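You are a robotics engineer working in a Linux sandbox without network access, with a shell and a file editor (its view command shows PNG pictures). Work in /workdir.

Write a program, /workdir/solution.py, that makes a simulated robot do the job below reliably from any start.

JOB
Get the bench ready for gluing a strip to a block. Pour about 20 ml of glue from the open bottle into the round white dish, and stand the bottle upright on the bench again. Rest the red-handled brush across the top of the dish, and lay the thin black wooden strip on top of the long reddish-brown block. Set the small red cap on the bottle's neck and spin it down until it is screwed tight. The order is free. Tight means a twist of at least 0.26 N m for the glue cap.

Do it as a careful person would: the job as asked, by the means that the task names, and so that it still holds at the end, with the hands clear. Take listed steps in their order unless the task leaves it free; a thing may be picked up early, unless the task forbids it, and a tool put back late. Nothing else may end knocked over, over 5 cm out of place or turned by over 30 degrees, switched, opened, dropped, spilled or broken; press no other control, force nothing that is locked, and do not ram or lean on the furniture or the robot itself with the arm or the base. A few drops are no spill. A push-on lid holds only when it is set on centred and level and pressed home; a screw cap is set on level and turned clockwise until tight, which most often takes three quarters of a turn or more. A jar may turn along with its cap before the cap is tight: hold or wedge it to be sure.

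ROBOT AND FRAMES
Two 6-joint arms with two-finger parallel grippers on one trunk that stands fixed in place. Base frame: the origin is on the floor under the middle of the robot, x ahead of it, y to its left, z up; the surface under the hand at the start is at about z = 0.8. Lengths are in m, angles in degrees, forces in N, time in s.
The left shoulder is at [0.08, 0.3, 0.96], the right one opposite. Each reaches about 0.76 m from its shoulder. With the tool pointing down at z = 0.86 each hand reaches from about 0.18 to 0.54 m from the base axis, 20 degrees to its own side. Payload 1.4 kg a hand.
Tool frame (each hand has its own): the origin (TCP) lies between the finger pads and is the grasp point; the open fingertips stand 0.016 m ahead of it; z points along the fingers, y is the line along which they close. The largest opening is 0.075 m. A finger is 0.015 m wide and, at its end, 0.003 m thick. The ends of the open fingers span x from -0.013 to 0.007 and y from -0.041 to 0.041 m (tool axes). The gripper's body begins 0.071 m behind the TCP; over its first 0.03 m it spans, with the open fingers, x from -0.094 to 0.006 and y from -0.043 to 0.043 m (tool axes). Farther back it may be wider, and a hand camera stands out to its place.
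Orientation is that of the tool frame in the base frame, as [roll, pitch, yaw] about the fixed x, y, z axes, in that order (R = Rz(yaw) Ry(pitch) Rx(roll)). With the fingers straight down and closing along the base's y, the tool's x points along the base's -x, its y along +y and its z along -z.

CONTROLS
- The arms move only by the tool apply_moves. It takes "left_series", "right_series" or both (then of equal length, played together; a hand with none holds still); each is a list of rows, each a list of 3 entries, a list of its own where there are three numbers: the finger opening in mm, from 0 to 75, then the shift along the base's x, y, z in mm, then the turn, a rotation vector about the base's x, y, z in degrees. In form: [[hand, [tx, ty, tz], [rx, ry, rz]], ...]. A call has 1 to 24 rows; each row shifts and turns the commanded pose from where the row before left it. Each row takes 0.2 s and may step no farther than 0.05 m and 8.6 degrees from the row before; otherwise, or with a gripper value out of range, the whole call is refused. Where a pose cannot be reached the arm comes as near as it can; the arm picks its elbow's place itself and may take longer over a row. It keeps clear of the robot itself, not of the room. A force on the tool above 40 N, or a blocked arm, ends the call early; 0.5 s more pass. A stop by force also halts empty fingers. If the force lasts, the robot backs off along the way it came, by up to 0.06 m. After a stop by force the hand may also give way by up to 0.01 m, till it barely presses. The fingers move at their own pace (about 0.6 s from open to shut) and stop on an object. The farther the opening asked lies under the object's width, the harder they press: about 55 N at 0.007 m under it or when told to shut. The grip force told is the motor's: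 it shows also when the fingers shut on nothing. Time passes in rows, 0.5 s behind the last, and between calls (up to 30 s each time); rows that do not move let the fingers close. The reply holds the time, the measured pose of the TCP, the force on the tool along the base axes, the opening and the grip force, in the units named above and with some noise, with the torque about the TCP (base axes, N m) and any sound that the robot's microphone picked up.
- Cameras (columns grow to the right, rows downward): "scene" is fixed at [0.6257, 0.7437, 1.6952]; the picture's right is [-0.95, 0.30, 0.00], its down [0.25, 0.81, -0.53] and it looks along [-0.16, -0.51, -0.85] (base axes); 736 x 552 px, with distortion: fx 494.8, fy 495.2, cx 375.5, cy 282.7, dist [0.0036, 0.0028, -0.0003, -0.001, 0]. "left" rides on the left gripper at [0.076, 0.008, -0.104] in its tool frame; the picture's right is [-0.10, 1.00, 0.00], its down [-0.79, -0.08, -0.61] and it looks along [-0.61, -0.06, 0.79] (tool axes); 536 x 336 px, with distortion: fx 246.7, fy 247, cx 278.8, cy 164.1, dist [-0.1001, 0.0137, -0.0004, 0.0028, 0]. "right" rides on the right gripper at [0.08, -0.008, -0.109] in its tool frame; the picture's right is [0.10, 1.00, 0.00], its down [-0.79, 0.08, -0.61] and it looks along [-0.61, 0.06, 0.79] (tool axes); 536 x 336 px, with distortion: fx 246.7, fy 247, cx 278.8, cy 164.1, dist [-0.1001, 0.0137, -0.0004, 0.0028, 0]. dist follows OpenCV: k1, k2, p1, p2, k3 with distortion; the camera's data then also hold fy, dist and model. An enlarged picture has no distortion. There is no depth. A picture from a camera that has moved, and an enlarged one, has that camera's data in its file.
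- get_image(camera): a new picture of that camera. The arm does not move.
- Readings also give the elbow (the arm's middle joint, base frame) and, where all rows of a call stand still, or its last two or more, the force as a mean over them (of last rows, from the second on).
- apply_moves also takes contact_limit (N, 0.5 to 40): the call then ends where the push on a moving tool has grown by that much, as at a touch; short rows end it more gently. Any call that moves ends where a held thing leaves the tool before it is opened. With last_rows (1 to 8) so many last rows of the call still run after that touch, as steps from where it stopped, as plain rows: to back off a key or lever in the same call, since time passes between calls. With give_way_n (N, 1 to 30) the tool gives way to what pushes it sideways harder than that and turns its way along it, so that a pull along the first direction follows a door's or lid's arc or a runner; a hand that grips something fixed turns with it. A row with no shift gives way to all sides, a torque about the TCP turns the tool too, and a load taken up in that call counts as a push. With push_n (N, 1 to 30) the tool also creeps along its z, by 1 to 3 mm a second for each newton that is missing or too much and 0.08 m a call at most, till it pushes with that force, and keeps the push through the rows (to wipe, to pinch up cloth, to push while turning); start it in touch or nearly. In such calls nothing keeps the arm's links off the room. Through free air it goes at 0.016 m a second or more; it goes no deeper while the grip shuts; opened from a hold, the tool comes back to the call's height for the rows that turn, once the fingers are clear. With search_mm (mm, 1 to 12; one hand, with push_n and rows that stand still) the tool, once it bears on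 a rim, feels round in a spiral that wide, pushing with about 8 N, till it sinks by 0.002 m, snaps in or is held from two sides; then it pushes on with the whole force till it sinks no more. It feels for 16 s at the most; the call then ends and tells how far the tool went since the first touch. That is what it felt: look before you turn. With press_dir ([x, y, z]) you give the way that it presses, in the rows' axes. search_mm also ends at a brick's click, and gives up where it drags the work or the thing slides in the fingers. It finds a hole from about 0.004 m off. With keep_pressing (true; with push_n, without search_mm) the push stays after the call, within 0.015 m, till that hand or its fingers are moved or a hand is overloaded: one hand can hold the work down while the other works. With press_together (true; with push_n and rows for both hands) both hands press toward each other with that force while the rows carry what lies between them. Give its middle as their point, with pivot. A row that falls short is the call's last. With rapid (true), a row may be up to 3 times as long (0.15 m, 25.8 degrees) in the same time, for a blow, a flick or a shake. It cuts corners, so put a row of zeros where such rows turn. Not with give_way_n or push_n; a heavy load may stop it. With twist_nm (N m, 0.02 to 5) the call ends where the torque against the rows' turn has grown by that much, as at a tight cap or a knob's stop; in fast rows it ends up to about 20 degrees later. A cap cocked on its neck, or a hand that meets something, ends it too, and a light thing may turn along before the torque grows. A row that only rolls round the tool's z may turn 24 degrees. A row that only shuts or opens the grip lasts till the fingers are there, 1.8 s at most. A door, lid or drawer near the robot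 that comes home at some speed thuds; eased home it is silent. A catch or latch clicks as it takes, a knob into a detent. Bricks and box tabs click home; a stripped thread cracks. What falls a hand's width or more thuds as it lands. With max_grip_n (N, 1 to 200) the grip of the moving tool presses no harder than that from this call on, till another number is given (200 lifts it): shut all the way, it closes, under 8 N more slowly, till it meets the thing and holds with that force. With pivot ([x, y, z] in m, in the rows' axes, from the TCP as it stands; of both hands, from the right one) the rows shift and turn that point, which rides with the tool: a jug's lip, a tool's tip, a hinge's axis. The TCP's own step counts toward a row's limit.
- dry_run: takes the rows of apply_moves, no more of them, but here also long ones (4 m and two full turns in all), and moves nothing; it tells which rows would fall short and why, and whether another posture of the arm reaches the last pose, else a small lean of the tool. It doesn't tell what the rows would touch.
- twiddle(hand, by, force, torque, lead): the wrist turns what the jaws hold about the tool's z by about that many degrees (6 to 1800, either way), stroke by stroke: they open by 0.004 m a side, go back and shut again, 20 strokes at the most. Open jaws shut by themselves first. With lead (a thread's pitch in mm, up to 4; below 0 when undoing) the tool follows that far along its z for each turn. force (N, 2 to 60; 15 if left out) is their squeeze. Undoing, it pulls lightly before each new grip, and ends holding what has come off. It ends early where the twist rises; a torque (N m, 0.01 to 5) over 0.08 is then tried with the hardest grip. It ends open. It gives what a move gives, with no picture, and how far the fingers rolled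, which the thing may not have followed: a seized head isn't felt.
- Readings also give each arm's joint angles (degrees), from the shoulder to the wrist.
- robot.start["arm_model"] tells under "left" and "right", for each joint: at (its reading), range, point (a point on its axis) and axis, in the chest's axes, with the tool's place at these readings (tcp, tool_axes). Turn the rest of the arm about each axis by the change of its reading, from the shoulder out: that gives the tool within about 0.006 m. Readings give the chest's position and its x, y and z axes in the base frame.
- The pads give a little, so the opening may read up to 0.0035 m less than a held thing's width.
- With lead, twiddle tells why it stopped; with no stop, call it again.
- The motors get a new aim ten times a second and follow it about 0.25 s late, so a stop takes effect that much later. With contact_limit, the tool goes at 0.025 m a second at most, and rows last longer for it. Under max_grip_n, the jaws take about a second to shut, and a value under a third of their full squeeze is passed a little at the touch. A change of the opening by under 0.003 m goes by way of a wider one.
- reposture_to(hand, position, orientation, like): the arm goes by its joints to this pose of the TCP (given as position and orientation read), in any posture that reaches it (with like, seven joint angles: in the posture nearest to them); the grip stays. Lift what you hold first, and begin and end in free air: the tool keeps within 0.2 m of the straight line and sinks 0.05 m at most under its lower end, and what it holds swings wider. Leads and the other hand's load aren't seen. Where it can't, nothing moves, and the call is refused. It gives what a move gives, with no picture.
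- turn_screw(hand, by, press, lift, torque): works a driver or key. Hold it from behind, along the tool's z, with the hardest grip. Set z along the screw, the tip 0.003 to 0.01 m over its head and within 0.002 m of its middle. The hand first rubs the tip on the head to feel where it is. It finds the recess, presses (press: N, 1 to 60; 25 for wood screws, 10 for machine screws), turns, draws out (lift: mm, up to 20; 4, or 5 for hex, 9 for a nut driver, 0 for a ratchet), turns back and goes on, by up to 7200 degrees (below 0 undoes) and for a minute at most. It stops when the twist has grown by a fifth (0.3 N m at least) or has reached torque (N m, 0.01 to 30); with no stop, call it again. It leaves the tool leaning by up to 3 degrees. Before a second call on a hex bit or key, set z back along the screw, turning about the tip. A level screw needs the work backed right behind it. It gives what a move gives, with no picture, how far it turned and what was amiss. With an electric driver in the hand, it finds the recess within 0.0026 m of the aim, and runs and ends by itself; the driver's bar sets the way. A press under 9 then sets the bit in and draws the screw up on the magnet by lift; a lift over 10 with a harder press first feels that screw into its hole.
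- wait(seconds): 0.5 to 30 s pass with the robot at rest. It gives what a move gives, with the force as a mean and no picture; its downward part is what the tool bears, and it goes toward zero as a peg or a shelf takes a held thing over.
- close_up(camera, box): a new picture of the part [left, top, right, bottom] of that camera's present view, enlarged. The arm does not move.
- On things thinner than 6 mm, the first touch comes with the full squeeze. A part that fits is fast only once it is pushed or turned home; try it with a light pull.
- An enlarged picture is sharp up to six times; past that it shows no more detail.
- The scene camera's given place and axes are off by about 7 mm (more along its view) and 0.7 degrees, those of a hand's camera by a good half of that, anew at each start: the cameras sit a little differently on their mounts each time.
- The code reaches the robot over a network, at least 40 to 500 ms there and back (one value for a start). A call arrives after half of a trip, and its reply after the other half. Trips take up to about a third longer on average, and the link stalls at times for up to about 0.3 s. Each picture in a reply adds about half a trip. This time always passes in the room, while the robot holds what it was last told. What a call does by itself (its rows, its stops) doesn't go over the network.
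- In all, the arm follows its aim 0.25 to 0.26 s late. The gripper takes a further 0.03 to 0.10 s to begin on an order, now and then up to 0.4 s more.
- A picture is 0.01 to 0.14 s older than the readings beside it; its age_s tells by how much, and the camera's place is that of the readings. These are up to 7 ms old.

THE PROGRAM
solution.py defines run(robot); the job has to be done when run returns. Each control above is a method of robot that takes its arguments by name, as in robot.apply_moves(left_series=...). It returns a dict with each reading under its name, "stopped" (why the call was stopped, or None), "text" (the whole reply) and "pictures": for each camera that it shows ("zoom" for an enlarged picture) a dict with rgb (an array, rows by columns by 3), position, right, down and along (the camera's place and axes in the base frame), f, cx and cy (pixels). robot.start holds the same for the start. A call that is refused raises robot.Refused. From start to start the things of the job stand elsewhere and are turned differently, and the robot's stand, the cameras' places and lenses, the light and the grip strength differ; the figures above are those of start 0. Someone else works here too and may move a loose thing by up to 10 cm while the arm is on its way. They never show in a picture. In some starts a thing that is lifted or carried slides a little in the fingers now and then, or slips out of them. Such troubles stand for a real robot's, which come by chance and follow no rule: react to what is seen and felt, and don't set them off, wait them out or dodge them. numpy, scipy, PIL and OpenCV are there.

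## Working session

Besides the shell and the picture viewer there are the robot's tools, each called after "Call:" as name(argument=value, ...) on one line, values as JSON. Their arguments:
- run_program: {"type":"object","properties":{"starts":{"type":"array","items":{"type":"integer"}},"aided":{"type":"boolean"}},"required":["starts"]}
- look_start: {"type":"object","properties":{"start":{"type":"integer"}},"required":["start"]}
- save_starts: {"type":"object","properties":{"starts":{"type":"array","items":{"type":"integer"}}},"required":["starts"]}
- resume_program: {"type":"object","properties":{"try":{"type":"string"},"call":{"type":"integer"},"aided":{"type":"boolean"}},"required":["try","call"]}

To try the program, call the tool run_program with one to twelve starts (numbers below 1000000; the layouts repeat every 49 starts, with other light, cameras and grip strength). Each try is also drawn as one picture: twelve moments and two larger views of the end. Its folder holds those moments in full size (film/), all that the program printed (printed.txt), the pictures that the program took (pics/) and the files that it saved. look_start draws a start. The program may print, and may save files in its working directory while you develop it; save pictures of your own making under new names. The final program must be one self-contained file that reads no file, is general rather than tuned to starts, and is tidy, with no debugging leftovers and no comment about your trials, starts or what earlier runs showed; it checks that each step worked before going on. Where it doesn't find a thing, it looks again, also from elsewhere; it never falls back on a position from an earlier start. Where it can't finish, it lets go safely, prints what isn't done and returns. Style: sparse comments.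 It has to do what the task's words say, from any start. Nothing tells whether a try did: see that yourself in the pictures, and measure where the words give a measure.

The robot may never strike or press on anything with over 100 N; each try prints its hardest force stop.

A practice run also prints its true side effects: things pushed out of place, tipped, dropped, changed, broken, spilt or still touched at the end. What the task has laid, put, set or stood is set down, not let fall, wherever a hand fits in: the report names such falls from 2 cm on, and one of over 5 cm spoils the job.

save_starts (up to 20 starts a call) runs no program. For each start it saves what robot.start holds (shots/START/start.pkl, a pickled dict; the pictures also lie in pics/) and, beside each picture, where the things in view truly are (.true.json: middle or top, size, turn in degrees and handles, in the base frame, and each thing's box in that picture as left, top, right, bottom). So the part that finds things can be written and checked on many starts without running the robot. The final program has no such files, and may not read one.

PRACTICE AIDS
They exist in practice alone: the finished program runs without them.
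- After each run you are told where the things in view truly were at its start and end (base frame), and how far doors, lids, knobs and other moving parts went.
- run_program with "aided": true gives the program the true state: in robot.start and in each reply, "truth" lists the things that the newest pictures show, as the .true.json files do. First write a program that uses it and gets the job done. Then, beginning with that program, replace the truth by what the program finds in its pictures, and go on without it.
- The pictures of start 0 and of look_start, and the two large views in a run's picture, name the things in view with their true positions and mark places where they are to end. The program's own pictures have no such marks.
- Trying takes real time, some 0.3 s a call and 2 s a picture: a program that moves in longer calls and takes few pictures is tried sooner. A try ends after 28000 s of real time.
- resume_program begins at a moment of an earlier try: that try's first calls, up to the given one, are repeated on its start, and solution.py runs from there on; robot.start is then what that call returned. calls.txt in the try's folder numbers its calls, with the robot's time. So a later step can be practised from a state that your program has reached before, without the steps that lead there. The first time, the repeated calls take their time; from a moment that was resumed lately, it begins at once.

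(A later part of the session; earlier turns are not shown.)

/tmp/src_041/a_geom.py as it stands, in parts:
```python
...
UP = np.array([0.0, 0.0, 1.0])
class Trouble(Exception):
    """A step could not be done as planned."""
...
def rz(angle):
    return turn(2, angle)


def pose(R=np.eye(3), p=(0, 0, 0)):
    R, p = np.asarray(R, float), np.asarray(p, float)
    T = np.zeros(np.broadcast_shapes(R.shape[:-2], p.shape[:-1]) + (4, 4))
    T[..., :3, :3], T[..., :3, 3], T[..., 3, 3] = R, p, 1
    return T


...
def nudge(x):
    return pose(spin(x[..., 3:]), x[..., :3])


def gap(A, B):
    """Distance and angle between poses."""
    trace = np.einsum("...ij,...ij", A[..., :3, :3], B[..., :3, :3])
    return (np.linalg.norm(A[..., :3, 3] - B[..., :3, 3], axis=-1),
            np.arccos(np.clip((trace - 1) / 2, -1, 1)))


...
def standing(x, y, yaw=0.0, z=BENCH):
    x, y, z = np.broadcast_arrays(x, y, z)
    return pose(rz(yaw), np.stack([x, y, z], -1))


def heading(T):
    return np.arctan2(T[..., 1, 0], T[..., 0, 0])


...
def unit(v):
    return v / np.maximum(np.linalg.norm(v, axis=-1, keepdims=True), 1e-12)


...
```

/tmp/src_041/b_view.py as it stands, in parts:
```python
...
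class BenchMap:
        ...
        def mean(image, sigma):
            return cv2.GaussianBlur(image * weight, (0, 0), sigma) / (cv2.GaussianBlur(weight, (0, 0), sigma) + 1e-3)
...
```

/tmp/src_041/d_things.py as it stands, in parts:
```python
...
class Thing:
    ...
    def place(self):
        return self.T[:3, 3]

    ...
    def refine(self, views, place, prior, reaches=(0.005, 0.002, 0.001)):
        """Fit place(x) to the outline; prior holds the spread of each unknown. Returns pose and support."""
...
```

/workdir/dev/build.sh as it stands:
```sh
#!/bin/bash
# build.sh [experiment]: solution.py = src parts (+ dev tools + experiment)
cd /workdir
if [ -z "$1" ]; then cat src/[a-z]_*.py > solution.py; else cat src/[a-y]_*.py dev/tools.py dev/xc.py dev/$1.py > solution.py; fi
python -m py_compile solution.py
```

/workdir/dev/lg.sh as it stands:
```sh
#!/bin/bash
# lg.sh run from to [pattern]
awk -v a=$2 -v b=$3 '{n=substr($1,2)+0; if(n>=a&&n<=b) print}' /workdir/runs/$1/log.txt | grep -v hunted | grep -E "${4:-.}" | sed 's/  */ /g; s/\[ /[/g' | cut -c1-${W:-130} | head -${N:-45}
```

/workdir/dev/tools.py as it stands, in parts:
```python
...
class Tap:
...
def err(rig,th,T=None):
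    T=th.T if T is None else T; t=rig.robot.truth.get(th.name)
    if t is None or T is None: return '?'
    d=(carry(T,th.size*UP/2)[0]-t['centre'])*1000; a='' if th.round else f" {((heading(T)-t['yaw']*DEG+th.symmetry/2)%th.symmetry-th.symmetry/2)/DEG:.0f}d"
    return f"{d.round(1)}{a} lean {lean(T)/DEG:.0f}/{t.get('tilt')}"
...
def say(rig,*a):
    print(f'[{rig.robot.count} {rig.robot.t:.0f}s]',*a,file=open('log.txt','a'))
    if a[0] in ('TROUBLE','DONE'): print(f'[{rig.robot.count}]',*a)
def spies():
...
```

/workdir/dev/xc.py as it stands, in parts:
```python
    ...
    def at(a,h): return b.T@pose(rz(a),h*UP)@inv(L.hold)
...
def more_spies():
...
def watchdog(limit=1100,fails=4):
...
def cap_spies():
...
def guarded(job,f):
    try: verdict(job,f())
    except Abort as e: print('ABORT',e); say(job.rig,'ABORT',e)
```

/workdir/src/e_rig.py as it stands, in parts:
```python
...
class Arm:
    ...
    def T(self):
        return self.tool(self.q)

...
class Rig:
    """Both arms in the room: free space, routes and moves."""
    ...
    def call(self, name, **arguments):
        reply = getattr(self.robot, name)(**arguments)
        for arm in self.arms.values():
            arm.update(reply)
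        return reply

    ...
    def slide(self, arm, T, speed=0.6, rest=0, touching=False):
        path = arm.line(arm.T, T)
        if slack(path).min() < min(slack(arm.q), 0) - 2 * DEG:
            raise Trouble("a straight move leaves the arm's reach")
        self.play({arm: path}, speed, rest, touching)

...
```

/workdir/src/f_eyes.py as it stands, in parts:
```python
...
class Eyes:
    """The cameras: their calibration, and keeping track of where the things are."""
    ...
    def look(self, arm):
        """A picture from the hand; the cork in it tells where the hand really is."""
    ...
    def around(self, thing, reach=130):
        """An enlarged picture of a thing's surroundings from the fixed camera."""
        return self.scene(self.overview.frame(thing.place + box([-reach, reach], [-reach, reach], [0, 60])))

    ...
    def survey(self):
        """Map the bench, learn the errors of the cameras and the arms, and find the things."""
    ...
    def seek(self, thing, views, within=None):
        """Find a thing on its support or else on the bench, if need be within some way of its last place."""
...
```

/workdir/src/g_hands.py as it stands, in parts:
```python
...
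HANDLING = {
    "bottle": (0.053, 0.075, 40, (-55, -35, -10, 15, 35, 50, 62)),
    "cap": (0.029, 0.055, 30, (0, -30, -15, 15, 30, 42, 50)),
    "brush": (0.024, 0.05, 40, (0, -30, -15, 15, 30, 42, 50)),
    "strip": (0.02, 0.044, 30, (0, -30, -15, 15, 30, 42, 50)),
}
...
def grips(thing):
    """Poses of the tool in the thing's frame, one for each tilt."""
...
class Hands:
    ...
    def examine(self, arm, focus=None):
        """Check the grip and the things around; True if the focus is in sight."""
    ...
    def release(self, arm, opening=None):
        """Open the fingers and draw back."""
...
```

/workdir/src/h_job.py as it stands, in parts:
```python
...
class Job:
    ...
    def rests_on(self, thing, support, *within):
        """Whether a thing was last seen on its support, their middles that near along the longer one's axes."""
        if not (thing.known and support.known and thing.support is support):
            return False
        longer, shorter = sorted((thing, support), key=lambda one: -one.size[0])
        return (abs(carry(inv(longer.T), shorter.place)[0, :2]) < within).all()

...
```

```bash
cd /workdir; W=150 dev/lg.sh 042_start53 48 70; echo; W=150 dev/lg.sh 042_start58 48 70; echo;  W=150 dev/lg.sh 042_start60 18 70; tail -6 runs/042_start60/calls.txt
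```

```text
[52 90s] confirm cap 0.78 0.14 bare 0.00 [2.1 0.4 0. ] lean 0/0 was [2.1 0.4 0. ] lean 0/0
[58 98s] confirm cap 0.83 0.14 bare 0.00 [1.8 0.6 0. ] lean 0/0 was [2.3 0.5 0. ] lean 0/0
[58 98s] hold cap 0.80 change [-0.2 0.3 -0.3] [1. 1. -0.] belief [1.8 0.6 -0. ] lean 0/0 w 0.0278
[58 98s] grasp right cap tilt -15 x -1 True [1.8 0.6 0. ] lean 0/0 w 0.0278 drift [-0. -0.6 1.5]
[60 100s] hold cap 0.96 change [-10.4 8.9 -8. ] [19. 19. -0.] belief [1.5 0.1 0.4] lean 0/0 w 0.0278
[62 106s] hold cap 0.75 change [0.3 -0. 0.3] [-0. -0. 0.] belief [-1. 2.2 -12.3] lean 1/26 w 0.0277
[65 109s] hold cap 0.75 change [0.3 0.5 -1. ] [0. -0. -0.] belief [-0.7 2.4 -11.3] lean 0/26 w 0.0277
[65 109s] FAILED set_cap the bottle is not under the cap
[65 109s] TROUBLE set_cap the bottle is not under the cap
[65 109s] LACKS None
[65 109s] end [1.5 -0.9 0. ] lean 0/0 [-0.5 2.8 -12.3] lean 0/26

[55 104s] hold cap 1.00 change [0.2 0.2 -0.5] [1. -1. 0.] belief [2.9 -0.2 -0. ] lean 0/0 w 0.0273
[55 104s] grasp left cap tilt -15 x 1 True [2.9 -0.2 0. ] lean 0/0 w 0.0273 drift [-4. -2.4 -0.8]
[57 107s] hold cap 1.00 change [0. -0. -0.] [0. -0. -0.] belief [3.1 -0.5 -0.5] lean 0/0 w 0.0273
[59 113s] hold cap 0.82 change [0.1 0.1 -0.3] [0. -0. -0.] belief [2.8 0.2 -0.8] lean 0/0 w 0.0273
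[61 116s] hold cap 0.89 change [0. 0. -0.] [0. -0. -0.] belief [2.1 -0.1 -0.7] lean 0/1 w 0.0273
[61 116s] FAILED set_cap the bottle is not under the cap
[61 116s] TROUBLE set_cap the bottle is not under the cap
[61 116s] LACKS None
[61 116s] end [2.3 0.5 0. ] lean 0/0 [2.1 -0.1 -0.7] lean 0/1

[19 25s] survey bottle [2. -0.3 0. ] lean 0/0 | dish [1.6 -0.7 0.5] lean 0/0 | block [1.9 -0.2 0. ] 0d lean 0/0 | brush [-0.2 0.9 0. ] -0d lean 0/0 | 
[19 25s] BEGIN set_cap
[23 41s] confirm brush 0.65 0.92 bare 0.13 [-1. -0.5 0. ] -2d lean 0/0 was [-0.2 0.9 0. ] -0d lean 0/0
[32 52s] confirm bottle 0.58 0.29 bare 0.05 [4.2 -1.2 0. ] lean 0/0 was [4. -1.2 0. ] lean 0/0
[32 52s] hold bottle 0.94 change [-2.8 0.5 1.5] [0. 1. -0.] belief [4.2 -1.2 -0. ] lean 0/0 w 0.0516
[32 52s] grasp left bottle tilt 50 x 2 True [4.2 -1.2 0. ] lean 0/0 w 0.0516 drift [2.4 -1.5 0.9]
[35 56s] hold bottle 0.92 change [-0.2 0. -0.1] [0. -0. -0.] belief [3.9 -0.5 0.1] lean 1/1 w 0.0516
[36 59s] FAILED set_cap a move was stopped: stopped in row 13 (left hand): the held thing left the tool; the commanded pose is now the measured one
[36 59s] TROUBLE set_cap a move was stopped: stopped in row 13 (left hand): the held thing left the tool; the commanded pose is now the measured one
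[36 59s] LACKS None
[36 59s] end [-57. -8.9 32.5] lean 1/0 [2.1 -0.4 0. ] lean 0/0
31 52.1 s apply_moves
32 52.2 s get_image
33 54.4 s apply_moves
34 55.5 s apply_moves
35 55.6 s get_image
36 59.1 s apply_moves
```

```bash
cd /workdir; cat dev/cv.py; ls runs/042_start53/*.pkl runs/042_start58/*.pkl | xargs -n1 basename | tr '\n' ' '; cd dev; python cv.py 3 042_start53:h58_cap 042_start53:h60_cap 042_start53:h65_cap 042_start58:h57_cap 042_start58:h59_cap 042_start58:h61_cap; W=150 ./lg.sh 042_start0 55 100 'hold|grasp'
```

```text
from off import *
# cv.py cols run:name ... : saved confirm/hold pictures with outlines
ths=make_things(); ims=[]
for a in sys.argv[2:]:
    run,n=a.split(':'); d=load(run,n); v=loadview(run,n,'v'); th=ths[n.split('_')[1]]; s=2 if int(sys.argv[1])<3 else 1
    im=big(v,s); h=cv2.resize(v.hidden.astype(np.uint8),im.shape[1::-1],interpolation=0)
    im[(h>0)&~grow(h,-1)]=(255,0,255)
    outline(im,v,th,d['T'],(0,255,255),s)
    if 'fit' in d: outline(im,v,th,d['fit'],(255,255,0),s)
    cv2.putText(im,a,(4,14),0,.5,(255,255,0),1); ims.append(cv2.resize(im,(804,504)) if s==2 else cv2.resize(im,(536,336)))
show(ims,int(sys.argv[1]))
h31_bottle.pkl h34_bottle.pkl h37_bottle.pkl h58_cap.pkl h60_cap.pkl h62_cap.pkl h65_cap.pkl state_19_set_cap.pkl h32_bottle.pkl h35_bottle.pkl h37_bottle.pkl h55_cap.pkl h57_cap.pkl h59_cap.pkl h61_cap.pkl state_18_set_cap.pkl [58 97s] hold cap 0.97 change [0.2 0.3 -0.3] [1. -0. -0.] belief [1.3 0.2 0. ] lean 0/1 w 0.0279
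[58 97s] grasp left cap tilt 0 x 0 True [1.3 0.2 0. ] lean 0/1 w 0.0279 drift [-1.3 -1.6 -1.4]
[60 100s] hold cap 0.74 change [0.1 0. -0. ] [0. -0. -0.] belief [1.6 0.1 -0.5] lean 0/1 w 0.0279
[62 104s] hold cap 0.85 change [-0.7 -0.8 -2.4] [-2. 1. 0.] belief [2.5 1.1 1.5] lean 0/0 w 0.0275
[64 106s] hold cap 0.77 change [-1.4 -2.3 1.6] [-5. 3. 0.] belief [2. 0.6 -1.3] lean 0/3 w 0.0275
[73 118s] hold cap 0.68 change [-0.4 -0.8 0.5] [-1. 1. -0.] belief [1.6 -1.4 0.9] lean 0/8 w 0.0273
[83 130s] hold cap 0.64 change [1.6 2.4 -1.2] [5. -3. -0.] belief [1.4 -1.5 0.6] lean 0/10 w 0.0273
```

View /tmp/v.png

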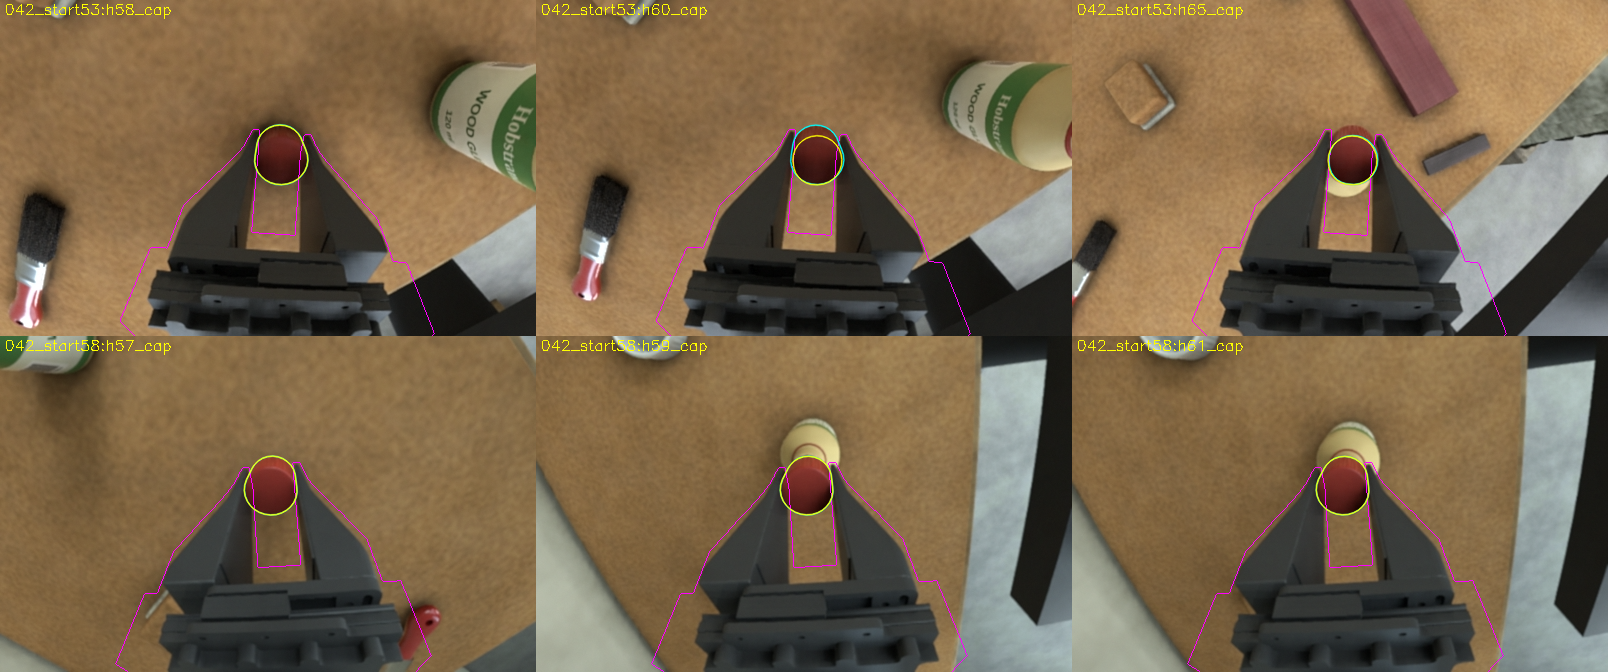

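```bash
cd /workdir; cat > dev/ed.py <<'E'
def sub(f,a,b,n=1):
    f={'a':'a_geom','b':'b_view','c':'c_body','d':'d_things','e':'e_rig','f':'f_eyes','g':'g_hands','h':'h_job','z':'z_run'}.get(f,f)
    f=f if '/' in f else f'/workdir/src/{f}.py'
    s=open(f).read(); assert s.count(a)>=1,(f,a); assert n==0 or s.count(a)==n,(f,a,s.count(a)); open(f,'w').write(s.replace(a,b))
E
cd dev; python - <<'E'
from ed import sub
sub('f','''        loose = 0.0005 if thing.name == "cap" else 0.004

        def fit(start, reaches):
            fitted, edged = thing.refine([view], lambda x: T @ nudge(x[:6]) @ start @ pose(p=x[6] * UP),
                                         np.array([loose, min(loose, 0.001), loose, 0.015, 0.15, 0.015, 0.004]), reaches)
''','''        spread = np.array([0.004, 0.001, 0.004, 0.015, 0.15, 0.015, 0.004])
        if thing.name == "cap":
            spread[:6] = 0.0003, 0.0003, 0.0003, 0.005, 0.015, 0.005

        def fit(start, reaches):
            fitted, edged = thing.refine([view], lambda x: T @ nudge(x[:6]) @ start @ pose(p=x[6] * UP), spread, reaches)
''')
sub('f','''            elif edged > 0.45 and (thing is focus or edged > 0.6 and gap(thing.T, T)[0] > 0.008):
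''','''            elif edged > 0.45 and thing is focus or edged > 0.6 and (gap(thing.T, T)[0] > 0.008 or focus and thing is focus.support):
''')
sub('h','''        return costs + 1.5 * (1 + grips(self.cap)[:, 2, 2])
''','''        tilts = np.array(HANDLING["cap"][3])
        return costs + np.where(tilts < 0, np.inf, (abs(tilts - 20) / 35) ** 2)
''')
sub('h','''        for tries in range(12):
            ahead = unit(arm.T[:3, 0] * [1, 1, 0])
            aside = (ahead * [0, 0, 1, -1][tries % 4] + rig.random.normal(0, 0.3, 3) * [1, 1, 0] * (tries > 3)) * (0.0007 + 0.0001 * tries)
            rig.slide(arm, at(0.01), 0.2, rest=2)
            before = bottle.place
            if not hands.examine(arm, bottle) or np.linalg.norm(bottle.place - before) > 0.01:
''','''        for k in range(14):
            aside = rz(heading(arm.T)) @ [np.cos(2.4 * (k - 1)), 0.7 * np.sin(2.4 * (k - 1)), 0] * 0.0008 * k ** 0.5
            rig.slide(arm, at(0.01), 0.2, rest=2)
            before = bottle.place
            hands.examine(arm, bottle)
            if bottle.lost or np.linalg.norm(bottle.place - before) > 0.01:
''')
sub('h',"self.rests_on(self.cap, self.bottle, 0.006, 0.006)","self.rests_on(self.cap, self.bottle, 0.008, 0.008)")
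sub('e','''            if stopped:
                raise Trouble(f"a move was stopped: {stopped}")''','''            if stopped:
                self.call("wait", seconds=0.7)
                raise Trouble(f"a move was stopped: {stopped}")''')
sub('g','''            thing.T = standing(*thing.place[:2], heading(thing.T))
        if arm.held and''','''            thing.T = standing(*thing.place[:2], heading(thing.T))
            self.eyes.seek(thing, [self.eyes.look(arm), self.eyes.around(thing)], 0.16)
        if arm.held and''')
sub('g',"            self.release(arm, 0.05)\n","            self.release(arm, 0.05 if arm.width > 0.004 else 0.002)\n")
E
cat >> xc.py <<'E'
def only(*names):
    und=Job.undone
    Job.undone=lambda s:[(l,f) for l,f in und(s) if f.__name__ in names]
def start(robot,limit=1100,fails=4):
    spies(); more_spies(); cap_spies(); watchdog(limit,fails); tap=Tap(robot); rig=Rig(tap); eyes=Eyes(rig); job=Job(rig,eyes)
    eyes.survey(); say(rig,'survey',' | '.join(n+' '+err(rig,t) for n,t in rig.things.items())); return job
E
cat > x18.py <<'E'
def run(robot):
    job=start(robot); guarded(job,job.work)
E
cat > x19.py <<'E'
def run(robot):
    only('set_cap','tighten'); job=start(robot,600,3); guarded(job,job.work); say(job.rig,'end',err(job.rig,job.bottle),err(job.rig,job.cap))
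E
cat > cs.sh <<'E'
#!/bin/bash
# cs.sh run : cap summary
cd /workdir/runs
for d in $1_start*; do echo -n "$d: "; awk '
$3=="grasp"&&$5=="cap"{printf "grip %s %s ", $4,$7}
$3=="step"{if($4+0>-12 && $6+0>4)printf "x"; if($4+0<-12&&($6+0>4||$4+0<-18.5)&&!ok){printf "ok(%s) ",$4; ok=1}}
$3=="steer"{if($4!="True")printf " NOSTEER"; if(n)printf "|"}
$3=="twist"{n++; printf " %d",$4*100}
$3=="FAILED"||$3=="ABORT"{$2="";printf " <%s>",substr($0,1,90)}
$3=="LACKS"{printf " %s %s",$2,$4}' $d/log.txt; echo; done
E
chmod +x cs.sh; cd ..; dev/build.sh x19; for s in 0 1 2 3 4 5 6 7 8 9 10 11 12 13; do :; done; cd dev; timeout 500 python t18.py 0 2 4 6 8 11 13 17 22 29 | cut -c1-150
```

```text
 0 relay left q6 -89 cost 0.93 q6 -67 r1 50 | watcher r0 0 back r0 0 | station 0.49 q6 -75 r11 50 6s
 2 relay left q6 -101 cost 0.90 q6 -88 r9 50 | watcher r0 0 back r0 0 | station 0.56 q6 -68 r8 50 15s
 4 relay right q6 95 cost 1.34 q6 92 r14 50 | watcher r0 0 back r0 0 | station 0.66 q6 76 r14 50 2s
 6 left q6 -74 cost 0.91 q6 -49 r0 50 | watcher r0 0 back r0 0 | station 0.62 q6 -106 r8 50 13s
 8 relay right q6 100 cost 1.05 q6 83 r17 50 | watcher r0 0 back r0 0 | station 0.53 q6 65 r12 50 5s
11 relay right q6 99 cost 1.39 q6 109 r12 50 | watcher r0 0 back r0 0 | station 0.55 q6 72 r9 50 2s
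13 relay right q6 100 cost 6.00 q6 110 r12 50 | watcher r0 0 back r0 0 | station 0.71 q6 90 r12 50 3s
17 relay right q6 101 cost 1.05 q6 69 r17 50 | watcher r0 0 back r0 0 | station 0.65 q6 63 r17 50 4s
22 right q6 101 cost 1.50 q6 89 r14 50 | watcher r0 0 back r0 0 | station 0.67 q6 59 r14 50 1s
29 right q6 105 cost 1.27 q6 106 r14 50 | watcher r0 0 back r0 0 | station 0.69 q6 48 r9 50 1s
```

Call:
run_program(starts=[60,53,58,63,64,65,66,67,68,69,70,71], aided=true)

```text
start 60: the program ran to its end; ended at 289 s after 174 calls; force stops 0; side effects: none; picture: runs/043_start60/film.png
truly, at the start (base frame, m): glue bottle middle [0.654, 0.099, 0.857], turned 96.0 degrees; glue dish middle [0.705, -0.041, 0.817], turned -46.0 degrees; cork-faced assembly bench top [0.64, 0.07, 0.8], turned -180.0 degrees; glue brush middle [0.743, 0.335, 0.808], turned -67.0 degrees; ebony strip middle [0.61, -0.003, 0.803], turned -60.0 degrees; mahogany block middle [0.645, -0.24, 0.809], turned -86.0 degrees; glue cap middle [0.631, 0.17, 0.812], turned -180.0 degrees; felt buffing block middle [0.801, 0.19, 0.815], turned -180.0 degrees
truly, at the end (base frame, m): glue bottle middle [0.468, 0.034, 0.857], turned 56.0 degrees; glue dish middle [0.705, -0.041, 0.817], turned -46.0 degrees; cork-faced assembly bench top [0.64, 0.07, 0.8], turned -180.0 degrees; glue brush middle [0.743, 0.335, 0.808], turned -67.0 degrees; ebony strip middle [0.61, -0.003, 0.803], turned -60.0 degrees; mahogany block middle [0.645, -0.24, 0.809], turned -86.0 degrees; glue cap middle [0.467, 0.034, 0.906], turned -129.0 degrees
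STOP 34 apply_moves stopped in row 6 (left hand): the held thing left the tool; the commanded pose is now the measured one
set_cap: a move was stopped: stopped in row 6 (left hand): the held thing left the tool; the commanded pose is now the measured one
lacks [] poured 0.0 cpu 25 wall 351

start 53: the program ran to its end; ended at 288 s after 157 calls; force stops 0; side effects: none; picture: runs/043_start53/film.png
truly, at the start (base frame, m): glue bottle middle [0.638, -0.136, 0.857], turned 100.0 degrees; glue dish middle [0.658, -0.221, 0.817], turned -179.0 degrees; cork-faced assembly bench top [0.59, 0.02, 0.8], turned -180.0 degrees; glue brush middle [0.521, 0.23, 0.808], turned -71.0 degrees; ebony strip middle [0.34, -0.231, 0.803], turned -107.0 degrees; mahogany block middle [0.499, -0.266, 0.809], turned -11.0 degrees; glue cap middle [0.47, -0.001, 0.812], turned -180.0 degrees; felt buffing block middle [0.64, 0.019, 0.815], turned -180.0 degrees
truly, at the end (base frame, m): glue bottle middle [0.416, -0.114, 0.857], turned 161.0 degrees; glue dish middle [0.658, -0.221, 0.817], turned -179.0 degrees; cork-faced assembly bench top [0.59, 0.02, 0.8], turned -180.0 degrees; glue brush middle [0.521, 0.23, 0.808], turned -71.0 degrees; ebony strip middle [0.34, -0.231, 0.803], turned -107.0 degrees; mahogany block middle [0.499, -0.266, 0.809], turned -11.0 degrees; glue cap middle [0.416, -0.114, 0.906], turned -115.0 degrees
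lacks [] poured 0.0 cpu 22 wall 325

start 58: the program ran to its end; ended at 323 s after 165 calls; force stops 0; side effects: none; picture: runs/043_start58/film.png
truly, at the start (base frame, m): glue bottle middle [0.484, 0.147, 0.857], turned -99.0 degrees; glue dish middle [0.576, -0.02, 0.817], turned 13.0 degrees; cork-faced assembly bench top [0.54, 0.02, 0.8], turned -180.0 degrees; glue brush middle [0.5, 0.55, 0.808], turned 31.0 degrees; ebony strip middle [0.327, -0.019, 0.803], turned 26.0 degrees; mahogany block middle [0.332, -0.149, 0.809], turned -27.0 degrees; glue cap middle [0.42, 0.307, 0.812], turned -180.0 degrees; felt buffing block middle [0.59, 0.327, 0.815], turned -180.0 degrees
truly, at the end (base frame, m): glue bottle middle [0.437, 0.133, 0.857], turned -119.0 degrees; glue dish middle [0.576, -0.02, 0.817], turned 13.0 degrees; cork-faced assembly bench top [0.54, 0.02, 0.8], turned -180.0 degrees; glue brush middle [0.5, 0.55, 0.808], turned 31.0 degrees; ebony strip middle [0.327, -0.019, 0.803], turned 26.0 degrees; mahogany block middle [0.332, -0.149, 0.809], turned -27.0 degrees; glue cap middle [0.437, 0.133, 0.905], turned -120.0 degrees; felt buffing block middle [0.59, 0.327, 0.815], turned -180.0 degrees
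lacks [] poured 0.0 cpu 22 wall 373

start 63: the program ran to its end; ended at 341 s after 199 calls; force stops 0; side effects: none; picture: runs/043_start63/film.png
truly, at the start (base frame, m): glue bottle middle [0.62, 0.094, 0.857], turned 140.0 degrees; glue dish middle [0.659, -0.062, 0.817], turned 142.0 degrees; cork-faced assembly bench top [0.59, 0.02, 0.8], turned -180.0 degrees; glue brush middle [0.497, 0.488, 0.808], turned -46.0 degrees; ebony strip middle [0.299, 0.015, 0.803], turned 91.0 degrees; mahogany block middle [0.437, -0.052, 0.809], turned -149.0 degrees; glue cap middle [0.47, 0.29, 0.812], turned -180.0 degrees; felt buffing block middle [0.64, 0.31, 0.815], turned -180.0 degrees
truly, at the end (base frame, m): glue bottle middle [0.448, 0.098, 0.857], turned -179.0 degrees; glue dish middle [0.659, -0.062, 0.817], turned 142.0 degrees; cork-faced assembly bench top [0.59, 0.02, 0.8], turned -180.0 degrees; glue brush middle [0.497, 0.488, 0.808], turned -46.0 degrees; ebony strip middle [0.299, 0.015, 0.803], turned 91.0 degrees; mahogany block middle [0.437, -0.052, 0.809], turned -149.0 degrees; glue cap middle [0.448, 0.098, 0.906], turned -133.0 degrees
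lacks [] poured 0.0 cpu 25 wall 395

start 64: the program ran to its end; ended at 347 s after 236 calls; force stops 0; side effects: none; picture: runs/043_start64/film.png
truly, at the start (base frame, m): glue bottle middle [0.522, 0.16, 0.857], turned -144.0 degrees; glue dish middle [0.445, 0.014, 0.817], turned -167.0 degrees; cork-faced assembly bench top [0.54, 0.07, 0.8], turned -180.0 degrees; glue brush middle [0.533, 0.447, 0.808], turned 20.0 degrees; ebony strip middle [0.335, 0.208, 0.803], turned 37.0 degrees; mahogany block middle [0.326, -0.141, 0.809], turned 173.0 degrees; glue cap middle [0.42, 0.28, 0.812], turned -180.0 degrees; felt buffing block middle [0.59, 0.3, 0.815], turned -180.0 degrees
truly, at the end (base frame, m): glue bottle middle [0.436, 0.169, 0.857], turned -165.0 degrees; glue dish middle [0.445, 0.014, 0.817], turned -167.0 degrees; cork-faced assembly bench top [0.54, 0.07, 0.8], turned -180.0 degrees; glue brush middle [0.533, 0.447, 0.808], turned 20.0 degrees; ebony strip middle [0.335, 0.208, 0.803], turned 37.0 degrees; mahogany block middle [0.326, -0.141, 0.809], turned 173.0 degrees; glue cap middle [0.436, 0.169, 0.906], turned -110.0 degrees; felt buffing block middle [0.59, 0.3, 0.815], turned -180.0 degrees
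lacks [] poured 0.0 cpu 25 wall 391

start 65: the program ran to its end; ended at 346 s after 193 calls; force stops 0; side effects: none; picture: runs/043_start65/film.png
truly, at the start (base frame, m): glue bottle middle [0.487, 0.241, 0.857], turned 129.0 degrees; glue dish middle [0.508, 0.126, 0.817], turned 146.0 degrees; cork-faced assembly bench top [0.59, 0.12, 0.8], turned -180.0 degrees; glue brush middle [0.576, 0.475, 0.808], turned 10.0 degrees; ebony strip middle [0.376, 0.266, 0.803], turned 22.0 degrees; mahogany block middle [0.443, -0.134, 0.809], turned 94.0 degrees; glue cap middle [0.47, 0.373, 0.812], turned -180.0 degrees; felt buffing block middle [0.64, 0.393, 0.815], turned -180.0 degrees
truly, at the end (base frame, m): glue bottle middle [0.349, 0.066, 0.857], turned 85.0 degrees; glue dish middle [0.508, 0.126, 0.817], turned 146.0 degrees; cork-faced assembly bench top [0.59, 0.12, 0.8], turned -180.0 degrees; glue brush middle [0.576, 0.475, 0.808], turned 10.0 degrees; ebony strip middle [0.376, 0.266, 0.803], turned 22.0 degrees; mahogany block middle [0.443, -0.134, 0.809], turned 94.0 degrees; glue cap middle [0.349, 0.066, 0.906], turned -158.0 degrees
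STOP 36 apply_moves stopped in row 11 (left hand): the held thing left the tool; the commanded pose is now the measured one
set_cap: a move was stopped: stopped in row 11 (left hand): the held thing left the tool; the commanded pose is now the measured one
lacks [] poured 0.0 cpu 24 wall 447

start 66: the program ran to its end; ended at 268 s after 159 calls; force stops 0; side effects: none; picture: runs/043_start66/film.png
truly, at the start (base frame, m): glue bottle middle [0.582, 0.107, 0.857], turned 148.0 degrees; glue dish middle [0.601, -0.206, 0.817], turned 160.0 degrees; cork-faced assembly bench top [0.59, 0.02, 0.8], turned -180.0 degrees; glue brush middle [0.33, 0.331, 0.808], turned 65.0 degrees; ebony strip middle [0.447, 0.005, 0.803], turned -78.0 degrees; mahogany block middle [0.407, -0.298, 0.809], turned -116.0 degrees; glue cap middle [0.47, 0.17, 0.812], turned -180.0 degrees; felt buffing block middle [0.64, 0.19, 0.815], turned -180.0 degrees
truly, at the end (base frame, m): glue bottle middle [0.348, 0.1, 0.857], turned 176.0 degrees; glue dish middle [0.601, -0.206, 0.817], turned 160.0 degrees; cork-faced assembly bench top [0.59, 0.02, 0.8], turned -180.0 degrees; glue brush middle [0.33, 0.331, 0.808], turned 65.0 degrees; ebony strip middle [0.447, 0.005, 0.803], turned -78.0 degrees; mahogany block middle [0.407, -0.298, 0.809], turned -116.0 degrees; glue cap middle [0.348, 0.1, 0.906], turned -89.0 degrees
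lacks [] poured 0.0 cpu 24 wall 331

start 67: the program ran to its end; ended at 239 s after 133 calls; force stops 0; side effects: none; picture: runs/043_start67/film.png
truly, at the start (base frame, m): glue bottle middle [0.422, -0.118, 0.857], turned 2.0 degrees; glue dish middle [0.637, -0.188, 0.817], turned 68.0 degrees; cork-faced assembly bench top [0.59, 0.07, 0.8], turned -180.0 degrees; glue brush middle [0.529, 0.21, 0.808], turned -146.0 degrees; ebony strip middle [0.476, -0.203, 0.803], turned 43.0 degrees; mahogany block middle [0.433, -0.406, 0.809], turned -15.0 degrees; glue cap middle [0.47, -0.024, 0.812], turned -180.0 degrees; felt buffing block middle [0.64, -0.004, 0.815], turned -180.0 degrees
truly, at the end (base frame, m): glue bottle middle [0.425, -0.116, 0.857], turned 0.0 degrees; glue dish middle [0.637, -0.188, 0.817], turned 68.0 degrees; cork-faced assembly bench top [0.59, 0.07, 0.8], turned -180.0 degrees; glue brush middle [0.529, 0.21, 0.808], turned -146.0 degrees; ebony strip middle [0.476, -0.203, 0.803], turned 43.0 degrees; mahogany block middle [0.433, -0.406, 0.809], turned -15.0 degrees; glue cap middle [0.425, -0.116, 0.906], turned -118.0 degrees
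lacks [] poured 0.0 cpu 19 wall 291

start 68: the program ran to its end; ended at 302 s after 147 calls; force stops 0; side effects: none; picture: runs/043_start68/film.png
truly, at the start (base frame, m): glue bottle middle [0.513, 0.048, 0.857], turned 164.0 degrees; glue dish middle [0.497, -0.16, 0.817], turned -149.0 degrees; cork-faced assembly bench top [0.59, 0.07, 0.8], turned -180.0 degrees; glue brush middle [0.514, 0.306, 0.808], turned 64.0 degrees; ebony strip middle [0.436, -0.03, 0.803], turned -62.0 degrees; mahogany block middle [0.471, -0.376, 0.809], turned 83.0 degrees; glue cap middle [0.47, 0.115, 0.812], turned -180.0 degrees; felt buffing block middle [0.64, 0.135, 0.815], turned -180.0 degrees
truly, at the end (base frame, m): glue bottle middle [0.343, -0.074, 0.857], turned 166.0 degrees; glue dish middle [0.497, -0.16, 0.817], turned -149.0 degrees; cork-faced assembly bench top [0.59, 0.07, 0.8], turned -180.0 degrees; glue brush middle [0.514, 0.306, 0.808], turned 64.0 degrees; ebony strip middle [0.436, -0.03, 0.803], turned -62.0 degrees; mahogany block middle [0.471, -0.376, 0.809], turned 83.0 degrees; glue cap middle [0.343, -0.074, 0.906], turned -133.0 degrees
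lacks [] poured 0.0 cpu 21 wall 329

start 69: the program ran to its end; ended at 291 s after 169 calls; force stops 0; side effects: none; picture: runs/043_start69/film.png
truly, at the start (base frame, m): glue bottle middle [0.495, -0.035, 0.857], turned -43.0 degrees; glue dish middle [0.524, -0.356, 0.817], turned -117.0 degrees; cork-faced assembly bench top [0.54, 0.07, 0.8], turned -180.0 degrees; glue brush middle [0.382, 0.166, 0.808], turned 123.0 degrees; ebony strip middle [0.307, -0.182, 0.803], turned -56.0 degrees; mahogany block middle [0.346, -0.391, 0.809], turned -1.0 degrees; glue cap middle [0.42, 0.046, 0.812], turned -180.0 degrees; felt buffing block middle [0.59, 0.066, 0.815], turned -180.0 degrees
truly, at the end (base frame, m): glue bottle middle [0.489, -0.028, 0.857], turned -42.0 degrees; glue dish middle [0.524, -0.356, 0.817], turned -117.0 degrees; cork-faced assembly bench top [0.54, 0.07, 0.8], turned -180.0 degrees; glue brush middle [0.382, 0.166, 0.808], turned 123.0 degrees; ebony strip middle [0.307, -0.182, 0.803], turned -56.0 degrees; mahogany block middle [0.346, -0.391, 0.809], turned -1.0 degrees; glue cap middle [0.489, -0.028, 0.906], turned -37.0 degrees
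lacks [] poured 0.0 cpu 22 wall 326

start 70: the program ran to its end; ended at 302 s after 162 calls; force stops 0; side effects: none; picture: runs/043_start70/film.png
truly, at the start (base frame, m): glue bottle middle [0.408, -0.104, 0.857], turned -107.0 degrees; glue dish middle [0.577, -0.318, 0.817], turned 116.0 degrees; cork-faced assembly bench top [0.59, 0.07, 0.8], turned -180.0 degrees; glue brush middle [0.373, 0.192, 0.808], turned 35.0 degrees; ebony strip middle [0.359, -0.2, 0.803], turned 36.0 degrees; mahogany block middle [0.327, -0.376, 0.809], turned 102.0 degrees; glue cap middle [0.47, 0.03, 0.812], turned -180.0 degrees; felt buffing block middle [0.64, 0.05, 0.815], turned -180.0 degrees
truly, at the end (base frame, m): glue bottle middle [0.412, -0.104, 0.857], turned -107.0 degrees; glue dish middle [0.577, -0.318, 0.817], turned 116.0 degrees; cork-faced assembly bench top [0.59, 0.07, 0.8], turned -180.0 degrees; glue brush middle [0.373, 0.192, 0.808], turned 35.0 degrees; ebony strip middle [0.359, -0.2, 0.803], turned 36.0 degrees; mahogany block middle [0.327, -0.376, 0.809], turned 102.0 degrees; glue cap middle [0.412, -0.104, 0.905], turned -130.0 degrees
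tighten: the fingers did not close on the cap
lacks [] poured 0.0 cpu 21 wall 341

start 71: the program ran to its end; ended at 271 s after 134 calls; force stops 0; side effects: none; picture: runs/043_start71/film.png
truly, at the start (base frame, m): glue bottle middle [0.416, -0.138, 0.857], turned -106.0 degrees; glue dish middle [0.671, -0.28, 0.817], turned 147.0 degrees; cork-faced assembly bench top [0.59, 0.02, 0.8], turned -180.0 degrees; glue brush middle [0.461, 0.181, 0.808], turned 25.0 degrees; ebony strip middle [0.523, -0.281, 0.803], turned -3.0 degrees; mahogany block middle [0.528, -0.438, 0.809], turned -136.0 degrees; glue cap middle [0.47, -0.078, 0.812], turned -180.0 degrees; felt buffing block middle [0.64, -0.058, 0.815], turned -180.0 degrees
truly, at the end (base frame, m): glue bottle middle [0.412, -0.138, 0.857], turned -105.0 degrees; glue dish middle [0.671, -0.28, 0.817], turned 147.0 degrees; cork-faced assembly bench top [0.59, 0.02, 0.8], turned -180.0 degrees; glue brush middle [0.461, 0.181, 0.808], turned 25.0 degrees; ebony strip middle [0.523, -0.281, 0.803], turned -3.0 degrees; mahogany block middle [0.528, -0.438, 0.809], turned -136.0 degrees; glue cap middle [0.412, -0.138, 0.906], turned -74.0 degrees
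lacks [] poured 0.0 cpu 19 wall 307
```

```bash
cd /workdir; dev/cs.sh 043; for s in 60 65; do W=150 N=14 dev/lg.sh 043_start$s 28 48; done
```

```text
043_start53: grip right 15 ok(-18.0)  4 5 6 4| 5 2 4 5| 5 3 5 6| 2 8 5 6| 22 28 39 43 51 287s] []
043_start58: grip left 15 xok(-19.0)  7 3 6 6| 8 6 5 8| 8 4 6 8| 8 6 6 5| 26 32 41 48 48 71 321s] []
043_start60:  <[35  FAILED set_cap a move was stopped: stopped in row 6 (left hand): the held thing left >grip left 30 ok(-19.1)  4 8 5 5| 4 2 6 6| 6 7 6 3| 2 3 1 6| 22 26 38 44 50 289s] []
043_start63: grip left 15 xxxxok(-18.6)  4 4 6 4| 4 6 3 5| 5 6 6 8| 5 5 4 5| 20 28 35 41 46 340s] []
043_start64: grip left 15 xxxxxxxxxok(-18.4)  8 6 6 4| 4 5 8 8| 8 6 10 8| 7 4 8 9| 23 30 34 42 49 51 346s] []
043_start65:  <[37  FAILED set_cap a move was stopped: stopped in row 11 (left hand): the held thing left>grip left 15 xxok(-19.1)  6 6 4 7 NOSTEER| 4 8 2 4 NOSTEER| 4 8 5 8| 4 5 8 10 NOSTEER| 28 34 38 46 52 344s] []
043_start66: grip left 15 ok(-18.0)  8 4 5 6| 11 9 4 8| 5 3 7 8| 8 8 6 8| 22 27 32 44 48 50 267s] []
043_start67: grip right 15 ok(-17.7)  2 6 4 5| 6 4 7 3| 3 4 5 5| 6 7 3 6| 21 28 35 34 43 46 239s] []
043_start68: grip left 15 ok(-17.5)  4 6 6 3| 4 6 4 4| 6 8 2 3| 5 2 8 8| 32 32 44 48 300s] []
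043_start69: grip left 30 xxxxok(-18.1)  7 6 4 6| 6 5 6 3| 8 7 4 4| 6 4 6 9| 36 44 48 50 290s] []
043_start70: grip right 15 ok(-19.0)  4 6 3 6| <[90  FAILED tighten the fingers did not close on the cap>|| 8 3 3 5 NOSTEER| 8 6 5 7 NOSTEER| 2 7 5 12| 36 44 44 56 301s] []
043_start71: grip right 15 ok(-17.9)  10 10 6 5| 8 6 10 1| 6 6 6 4| 4 9 6 7| 28 36 43 53 268s] []
[33 55s] confirm bottle 0.60 0.29 bare 0.05 [3.9 -1.3 0. ] lean 0/0 was [3.9 -1.2 0. ] lean 0/0
[33 55s] hold bottle 0.91 change [-2.6 0.4 1.5] [0. 1. -0.] belief [3.9 -1.3 -0. ] lean 0/0 w 0.0515
[33 55s] grasp left bottle tilt 50 x 2 True [3.9 -1.3 0. ] lean 0/0 w 0.0515 drift [1.8 -1.4 0.5]
[35 59s] FAILED set_cap a move was stopped: stopped in row 6 (left hand): the held thing left the tool; the commanded pose is now the measured one
[37 59s] seek bottle True [2.1 -0.9 0. ] lean 0/0
[40 63s] released left
[41 68s] BEGIN set_cap
[44 75s] confirm brush 0.86 0.92 bare 0.16 [-2.2 -1.2 0. ] -1d lean 0/0 was [-0.5 1. 0. ] -0d lean 0/0
[28 58s] confirm cap 1.00 0.31 bare 0.00 [1.6 -0.8 0. ] lean 0/0 was [1.6 -1.3 0. ] lean 0/0
[32 63s] hold bottle 0.88 change [-0.1 0. 0.2] [0. 0. 0.] belief [1.8 -0.1 0. ] lean 0/0 w 0.0521
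[32 63s] grasp left bottle tilt -10 x -1 True [1.8 -0.1 0. ] lean 0/0 w 0.0521 drift [-1.4 -2. -0.9]
[35 67s] hold bottle 1.00 change [7.2 0.5 -31.6] [-1. -7. 1.] belief [1.5 -1.1 30.7] lean 1/8 w 0.0489
[37 72s] FAILED set_cap a move was stopped: stopped in row 11 (left hand): the held thing left the tool; the commanded pose is now the measured one
[39 72s] seek bottle True [2. -0.9 -1. ] lean 0/4
[42 78s] released left
[43 82s] BEGIN set_cap
[46 88s] confirm brush 0.86 0.98 bare 0.10 [-2.1 -3.3 0. ] -1d lean 0/0 was [-2.1 -3.1 0. ] -1d lean 0/0
[48 90s] confirm brush 0.75 0.94 bare 0.15 [-2.6 -3.6 0. ] -2d lean 0/0 was [-2.1 -3.1 0. ] -1d lean 0/0
```

```bash
cd /workdir; W=150 N=30 dev/lg.sh 043_start70 60 125 'steer|twist|FAIL|grasp|confirm (cap|bottle)' | grep -v twist; echo; W=150 dev/lg.sh 043_start65 120 200 'steer'; echo; W=120 dev/lg.sh 043_start64 50 200 'peck|hold cap|grasp.*cap' | awk '$3!="peck"||$10+0>0' | head -24; grep -h steer runs/043_start*/log.txt | sed 's/.*steer//; s/cap.*//; s/[][]/ /g' | awk '{print $2,$3,$4}' | python -c "
import sys,numpy as np
a=np.loadtxt(sys.stdin); print(a.mean(0),a.std(0),abs(a).max(0))"
```

```text
[62 103s] confirm cap 0.74 0.39 bare 0.00 [2.4 -0.5 0. ] lean 0/0 was [3.1 -0.4 0. ] lean 0/0
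[72 116s] grasp left bottle tilt -55 x -1 True [2.6 -0.8 0. ] lean 0/0 w 0.051 drift [-6.5 0.7 -1.8]
[75 123s] steer True [3.5 -0.9 -5.7] cap [140.0, 0, [0.896, 0.921]] bottle yaw -107.0
[77 126s] steer True [4.5 -1.2 -5.1] cap [140.0, 0, [0.897, 0.921]] bottle yaw -107.0
[87 150s] steer True [-11.6 -0.7 25.3] cap [80.0, 1, [0.896, 0.92]] bottle yaw -107.0
[90 156s] FAILED tighten the fingers did not close on the cap
[111 194s] grasp left bottle tilt -55 x -1 True [2.5 -1.6 0. ] lean 0/0 w 0.0511 drift [-5.6 0.7 -2.9]
[114 202s] steer True [1.4 -1. -3.5] cap [76.0, 0, [0.896, 0.92]] bottle yaw -107.0
[116 204s] steer True [3.7 -1.3 -5.7] cap [76.0, 0, [0.896, 0.92]] bottle yaw -107.0

[132 223s] steer True [6.6 -1.5 -5.9] cap [109.0, 0, [0.896, 0.921]] bottle yaw 86.0
[134 225s] steer True [8.3 -2.1 -7.2] cap [109.0, 0, [0.896, 0.921]] bottle yaw 86.0
[145 249s] steer False [8.3 -2.1 -7.2] cap [50.0, 1, [0.896, 0.92]] bottle yaw 86.0
[155 270s] steer False [8.3 -2.1 -7.2] cap [-12.0, 1, [0.895, 0.92]] bottle yaw 86.0
[163 288s] steer True [6.5 2.1 -6. ] cap [-71.0, 1, [0.894, 0.919]] bottle yaw 86.0
[173 310s] steer False [6.5 2.1 -6. ] cap [-131.0, 1, [0.894, 0.919]] bottle yaw 86.0

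[57 94s] hold cap 1.00 change [0.8 -0. -0.8] [0. -0. 0.] belief [2.8 0.2 -0. ] lean 0/1 w 0.0274
[57 94s] grasp left cap tilt 15 x -1 True [2.8 0.2 0. ] lean 0/1 w 0.0274 drift [-2.2 0. 0.1]
[59 96s] hold cap 1.00 change [0.1 -0. -0.1] [0. -0. 0.] belief [3.2 0.4 -0.1] lean 0/1 w 0.0274
[61 100s] hold cap 1.00 change [0. -0. -0.] [-0. -0. 0.] belief [2.4 -0.1 0.1] lean 0/1 w 0.0274
[63 102s] hold cap 1.00 change [0. -0. -0.1] [-0. -0. 0.] belief [3. -0. -0.3] lean 0/1 w 0.0274
[74 114s] hold cap 1.00 change [-0. 0. -0.] [0. -0. 0.] belief [2.7 -0.3 -0.7] lean 0/1 w 0.0274
[81 122s] hold cap 1.00 change [-0. 0. 0.] [0. -0. 0.] belief [2.6 0.2 0.1] lean 0/1 w 0.0273
[92 133s] hold cap 1.00 change [0.1 -0. 0.1] [0. -0. -0.] belief [2.7 -0.2 -0.3] lean 0/1 w 0.0273
[103 144s] hold cap 1.00 change [0. -0. -0.1] [0. -0. 0.] belief [2.7 -0.2 -0.7] lean 0/1 w 0.0273
[114 156s] hold cap 1.00 change [0. 0. 0.] [0. -0. -0.] belief [2.7 -0.5 -0.7] lean 0/1 w 0.0273
[125 168s] hold cap 0.86 change [-0. -0. -0.] [0. -0. 0.] belief [2.9 0.3 -0.2] lean 0/1 w 0.0273
[134 178s] hold cap 0.94 change [-0. 0. -0.] [0. -0. 0.] belief [2.9 -0.5 -0.7] lean 0/1 w 0.0273
[141 185s] hold cap 1.00 change [-0. -0. 0.1] [-0. -0. 0.] belief [2.7 0.3 -0.1] lean 0/1 w 0.0273
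[150 195s] hold cap 1.00 change [0.1 -0. 0. ] [-0. -0. 0.] belief [2.6 -0.2 0.1] lean 0/1 w 0.0273
[ 5.03243243  1.39594595 -3.00135135] [3.36793738 2.18665728 4.4564103 ] [15.1  6.1 25.3]
```

```bash
cd /workdir; ls runs/043_start70/pics | tail -50 | tr '\n' ' ' | cut -c1-400; python - <<'E'
import cv2,glob,numpy as np
def last(run,cam):
    return sorted(glob.glob(f'/workdir/runs/{run}/pics/*_{cam}.png'))
ims=[]
a=last('043_start70','right'); print([x[-13:-10] for x in a]); b=last('043_start65','right'); print([x[-13:-10] for x in b])
E
grep get_image runs/043_start70/calls.txt | awk '{printf "%s ",$1}'
```

```text
054_right.json 054_right.png 071_right.json 071_right.png 078_left.json 078_left.png 080_left.json 080_left.png 083_left.json 083_left.png 090_left.json 090_left.png 094_right.json 094_right.png 096_right.json 096_right.png 109_right.json 109_right.png 116_right.json 116_right.png 122_left.json 122_left.png 129_left.json 129_left.png 131_left.json 131_left.png 133_left.json 133_left.png 137_left.j
['000', '011', '014', '018', '022', '025', '032', '034', '036', '044', '049', '052', '054', '071', '094', '096', '109', '116', '140', '143', '154', '165', '174']
['000', '008', '011', '015', '019', '023', '158', '161', '173', '185', '194', '205']
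8 9 11 12 14 15 17 18 20 21 25 27 29 35 39 41 43 57 62 64 66 72 75 77 87 93 98 104 106 108 111 114 116 126 135 143 155 
```

```bash
cd /workdir; python - <<'E'
import cv2,glob,numpy as np
f=[('043_start70',n) for n in('094','096','109','116')]+[('043_start65',n) for n in('161','173','185','205')]
ims=[cv2.imread(f'/workdir/runs/{r}/pics/{n}_right.png')[60:300,100:460] for r,n in f]
cv2.imwrite('/tmp/v.png',np.vstack([np.hstack(ims[:4]),np.hstack(ims[4:])]))
E
```

```text
(no output)
```

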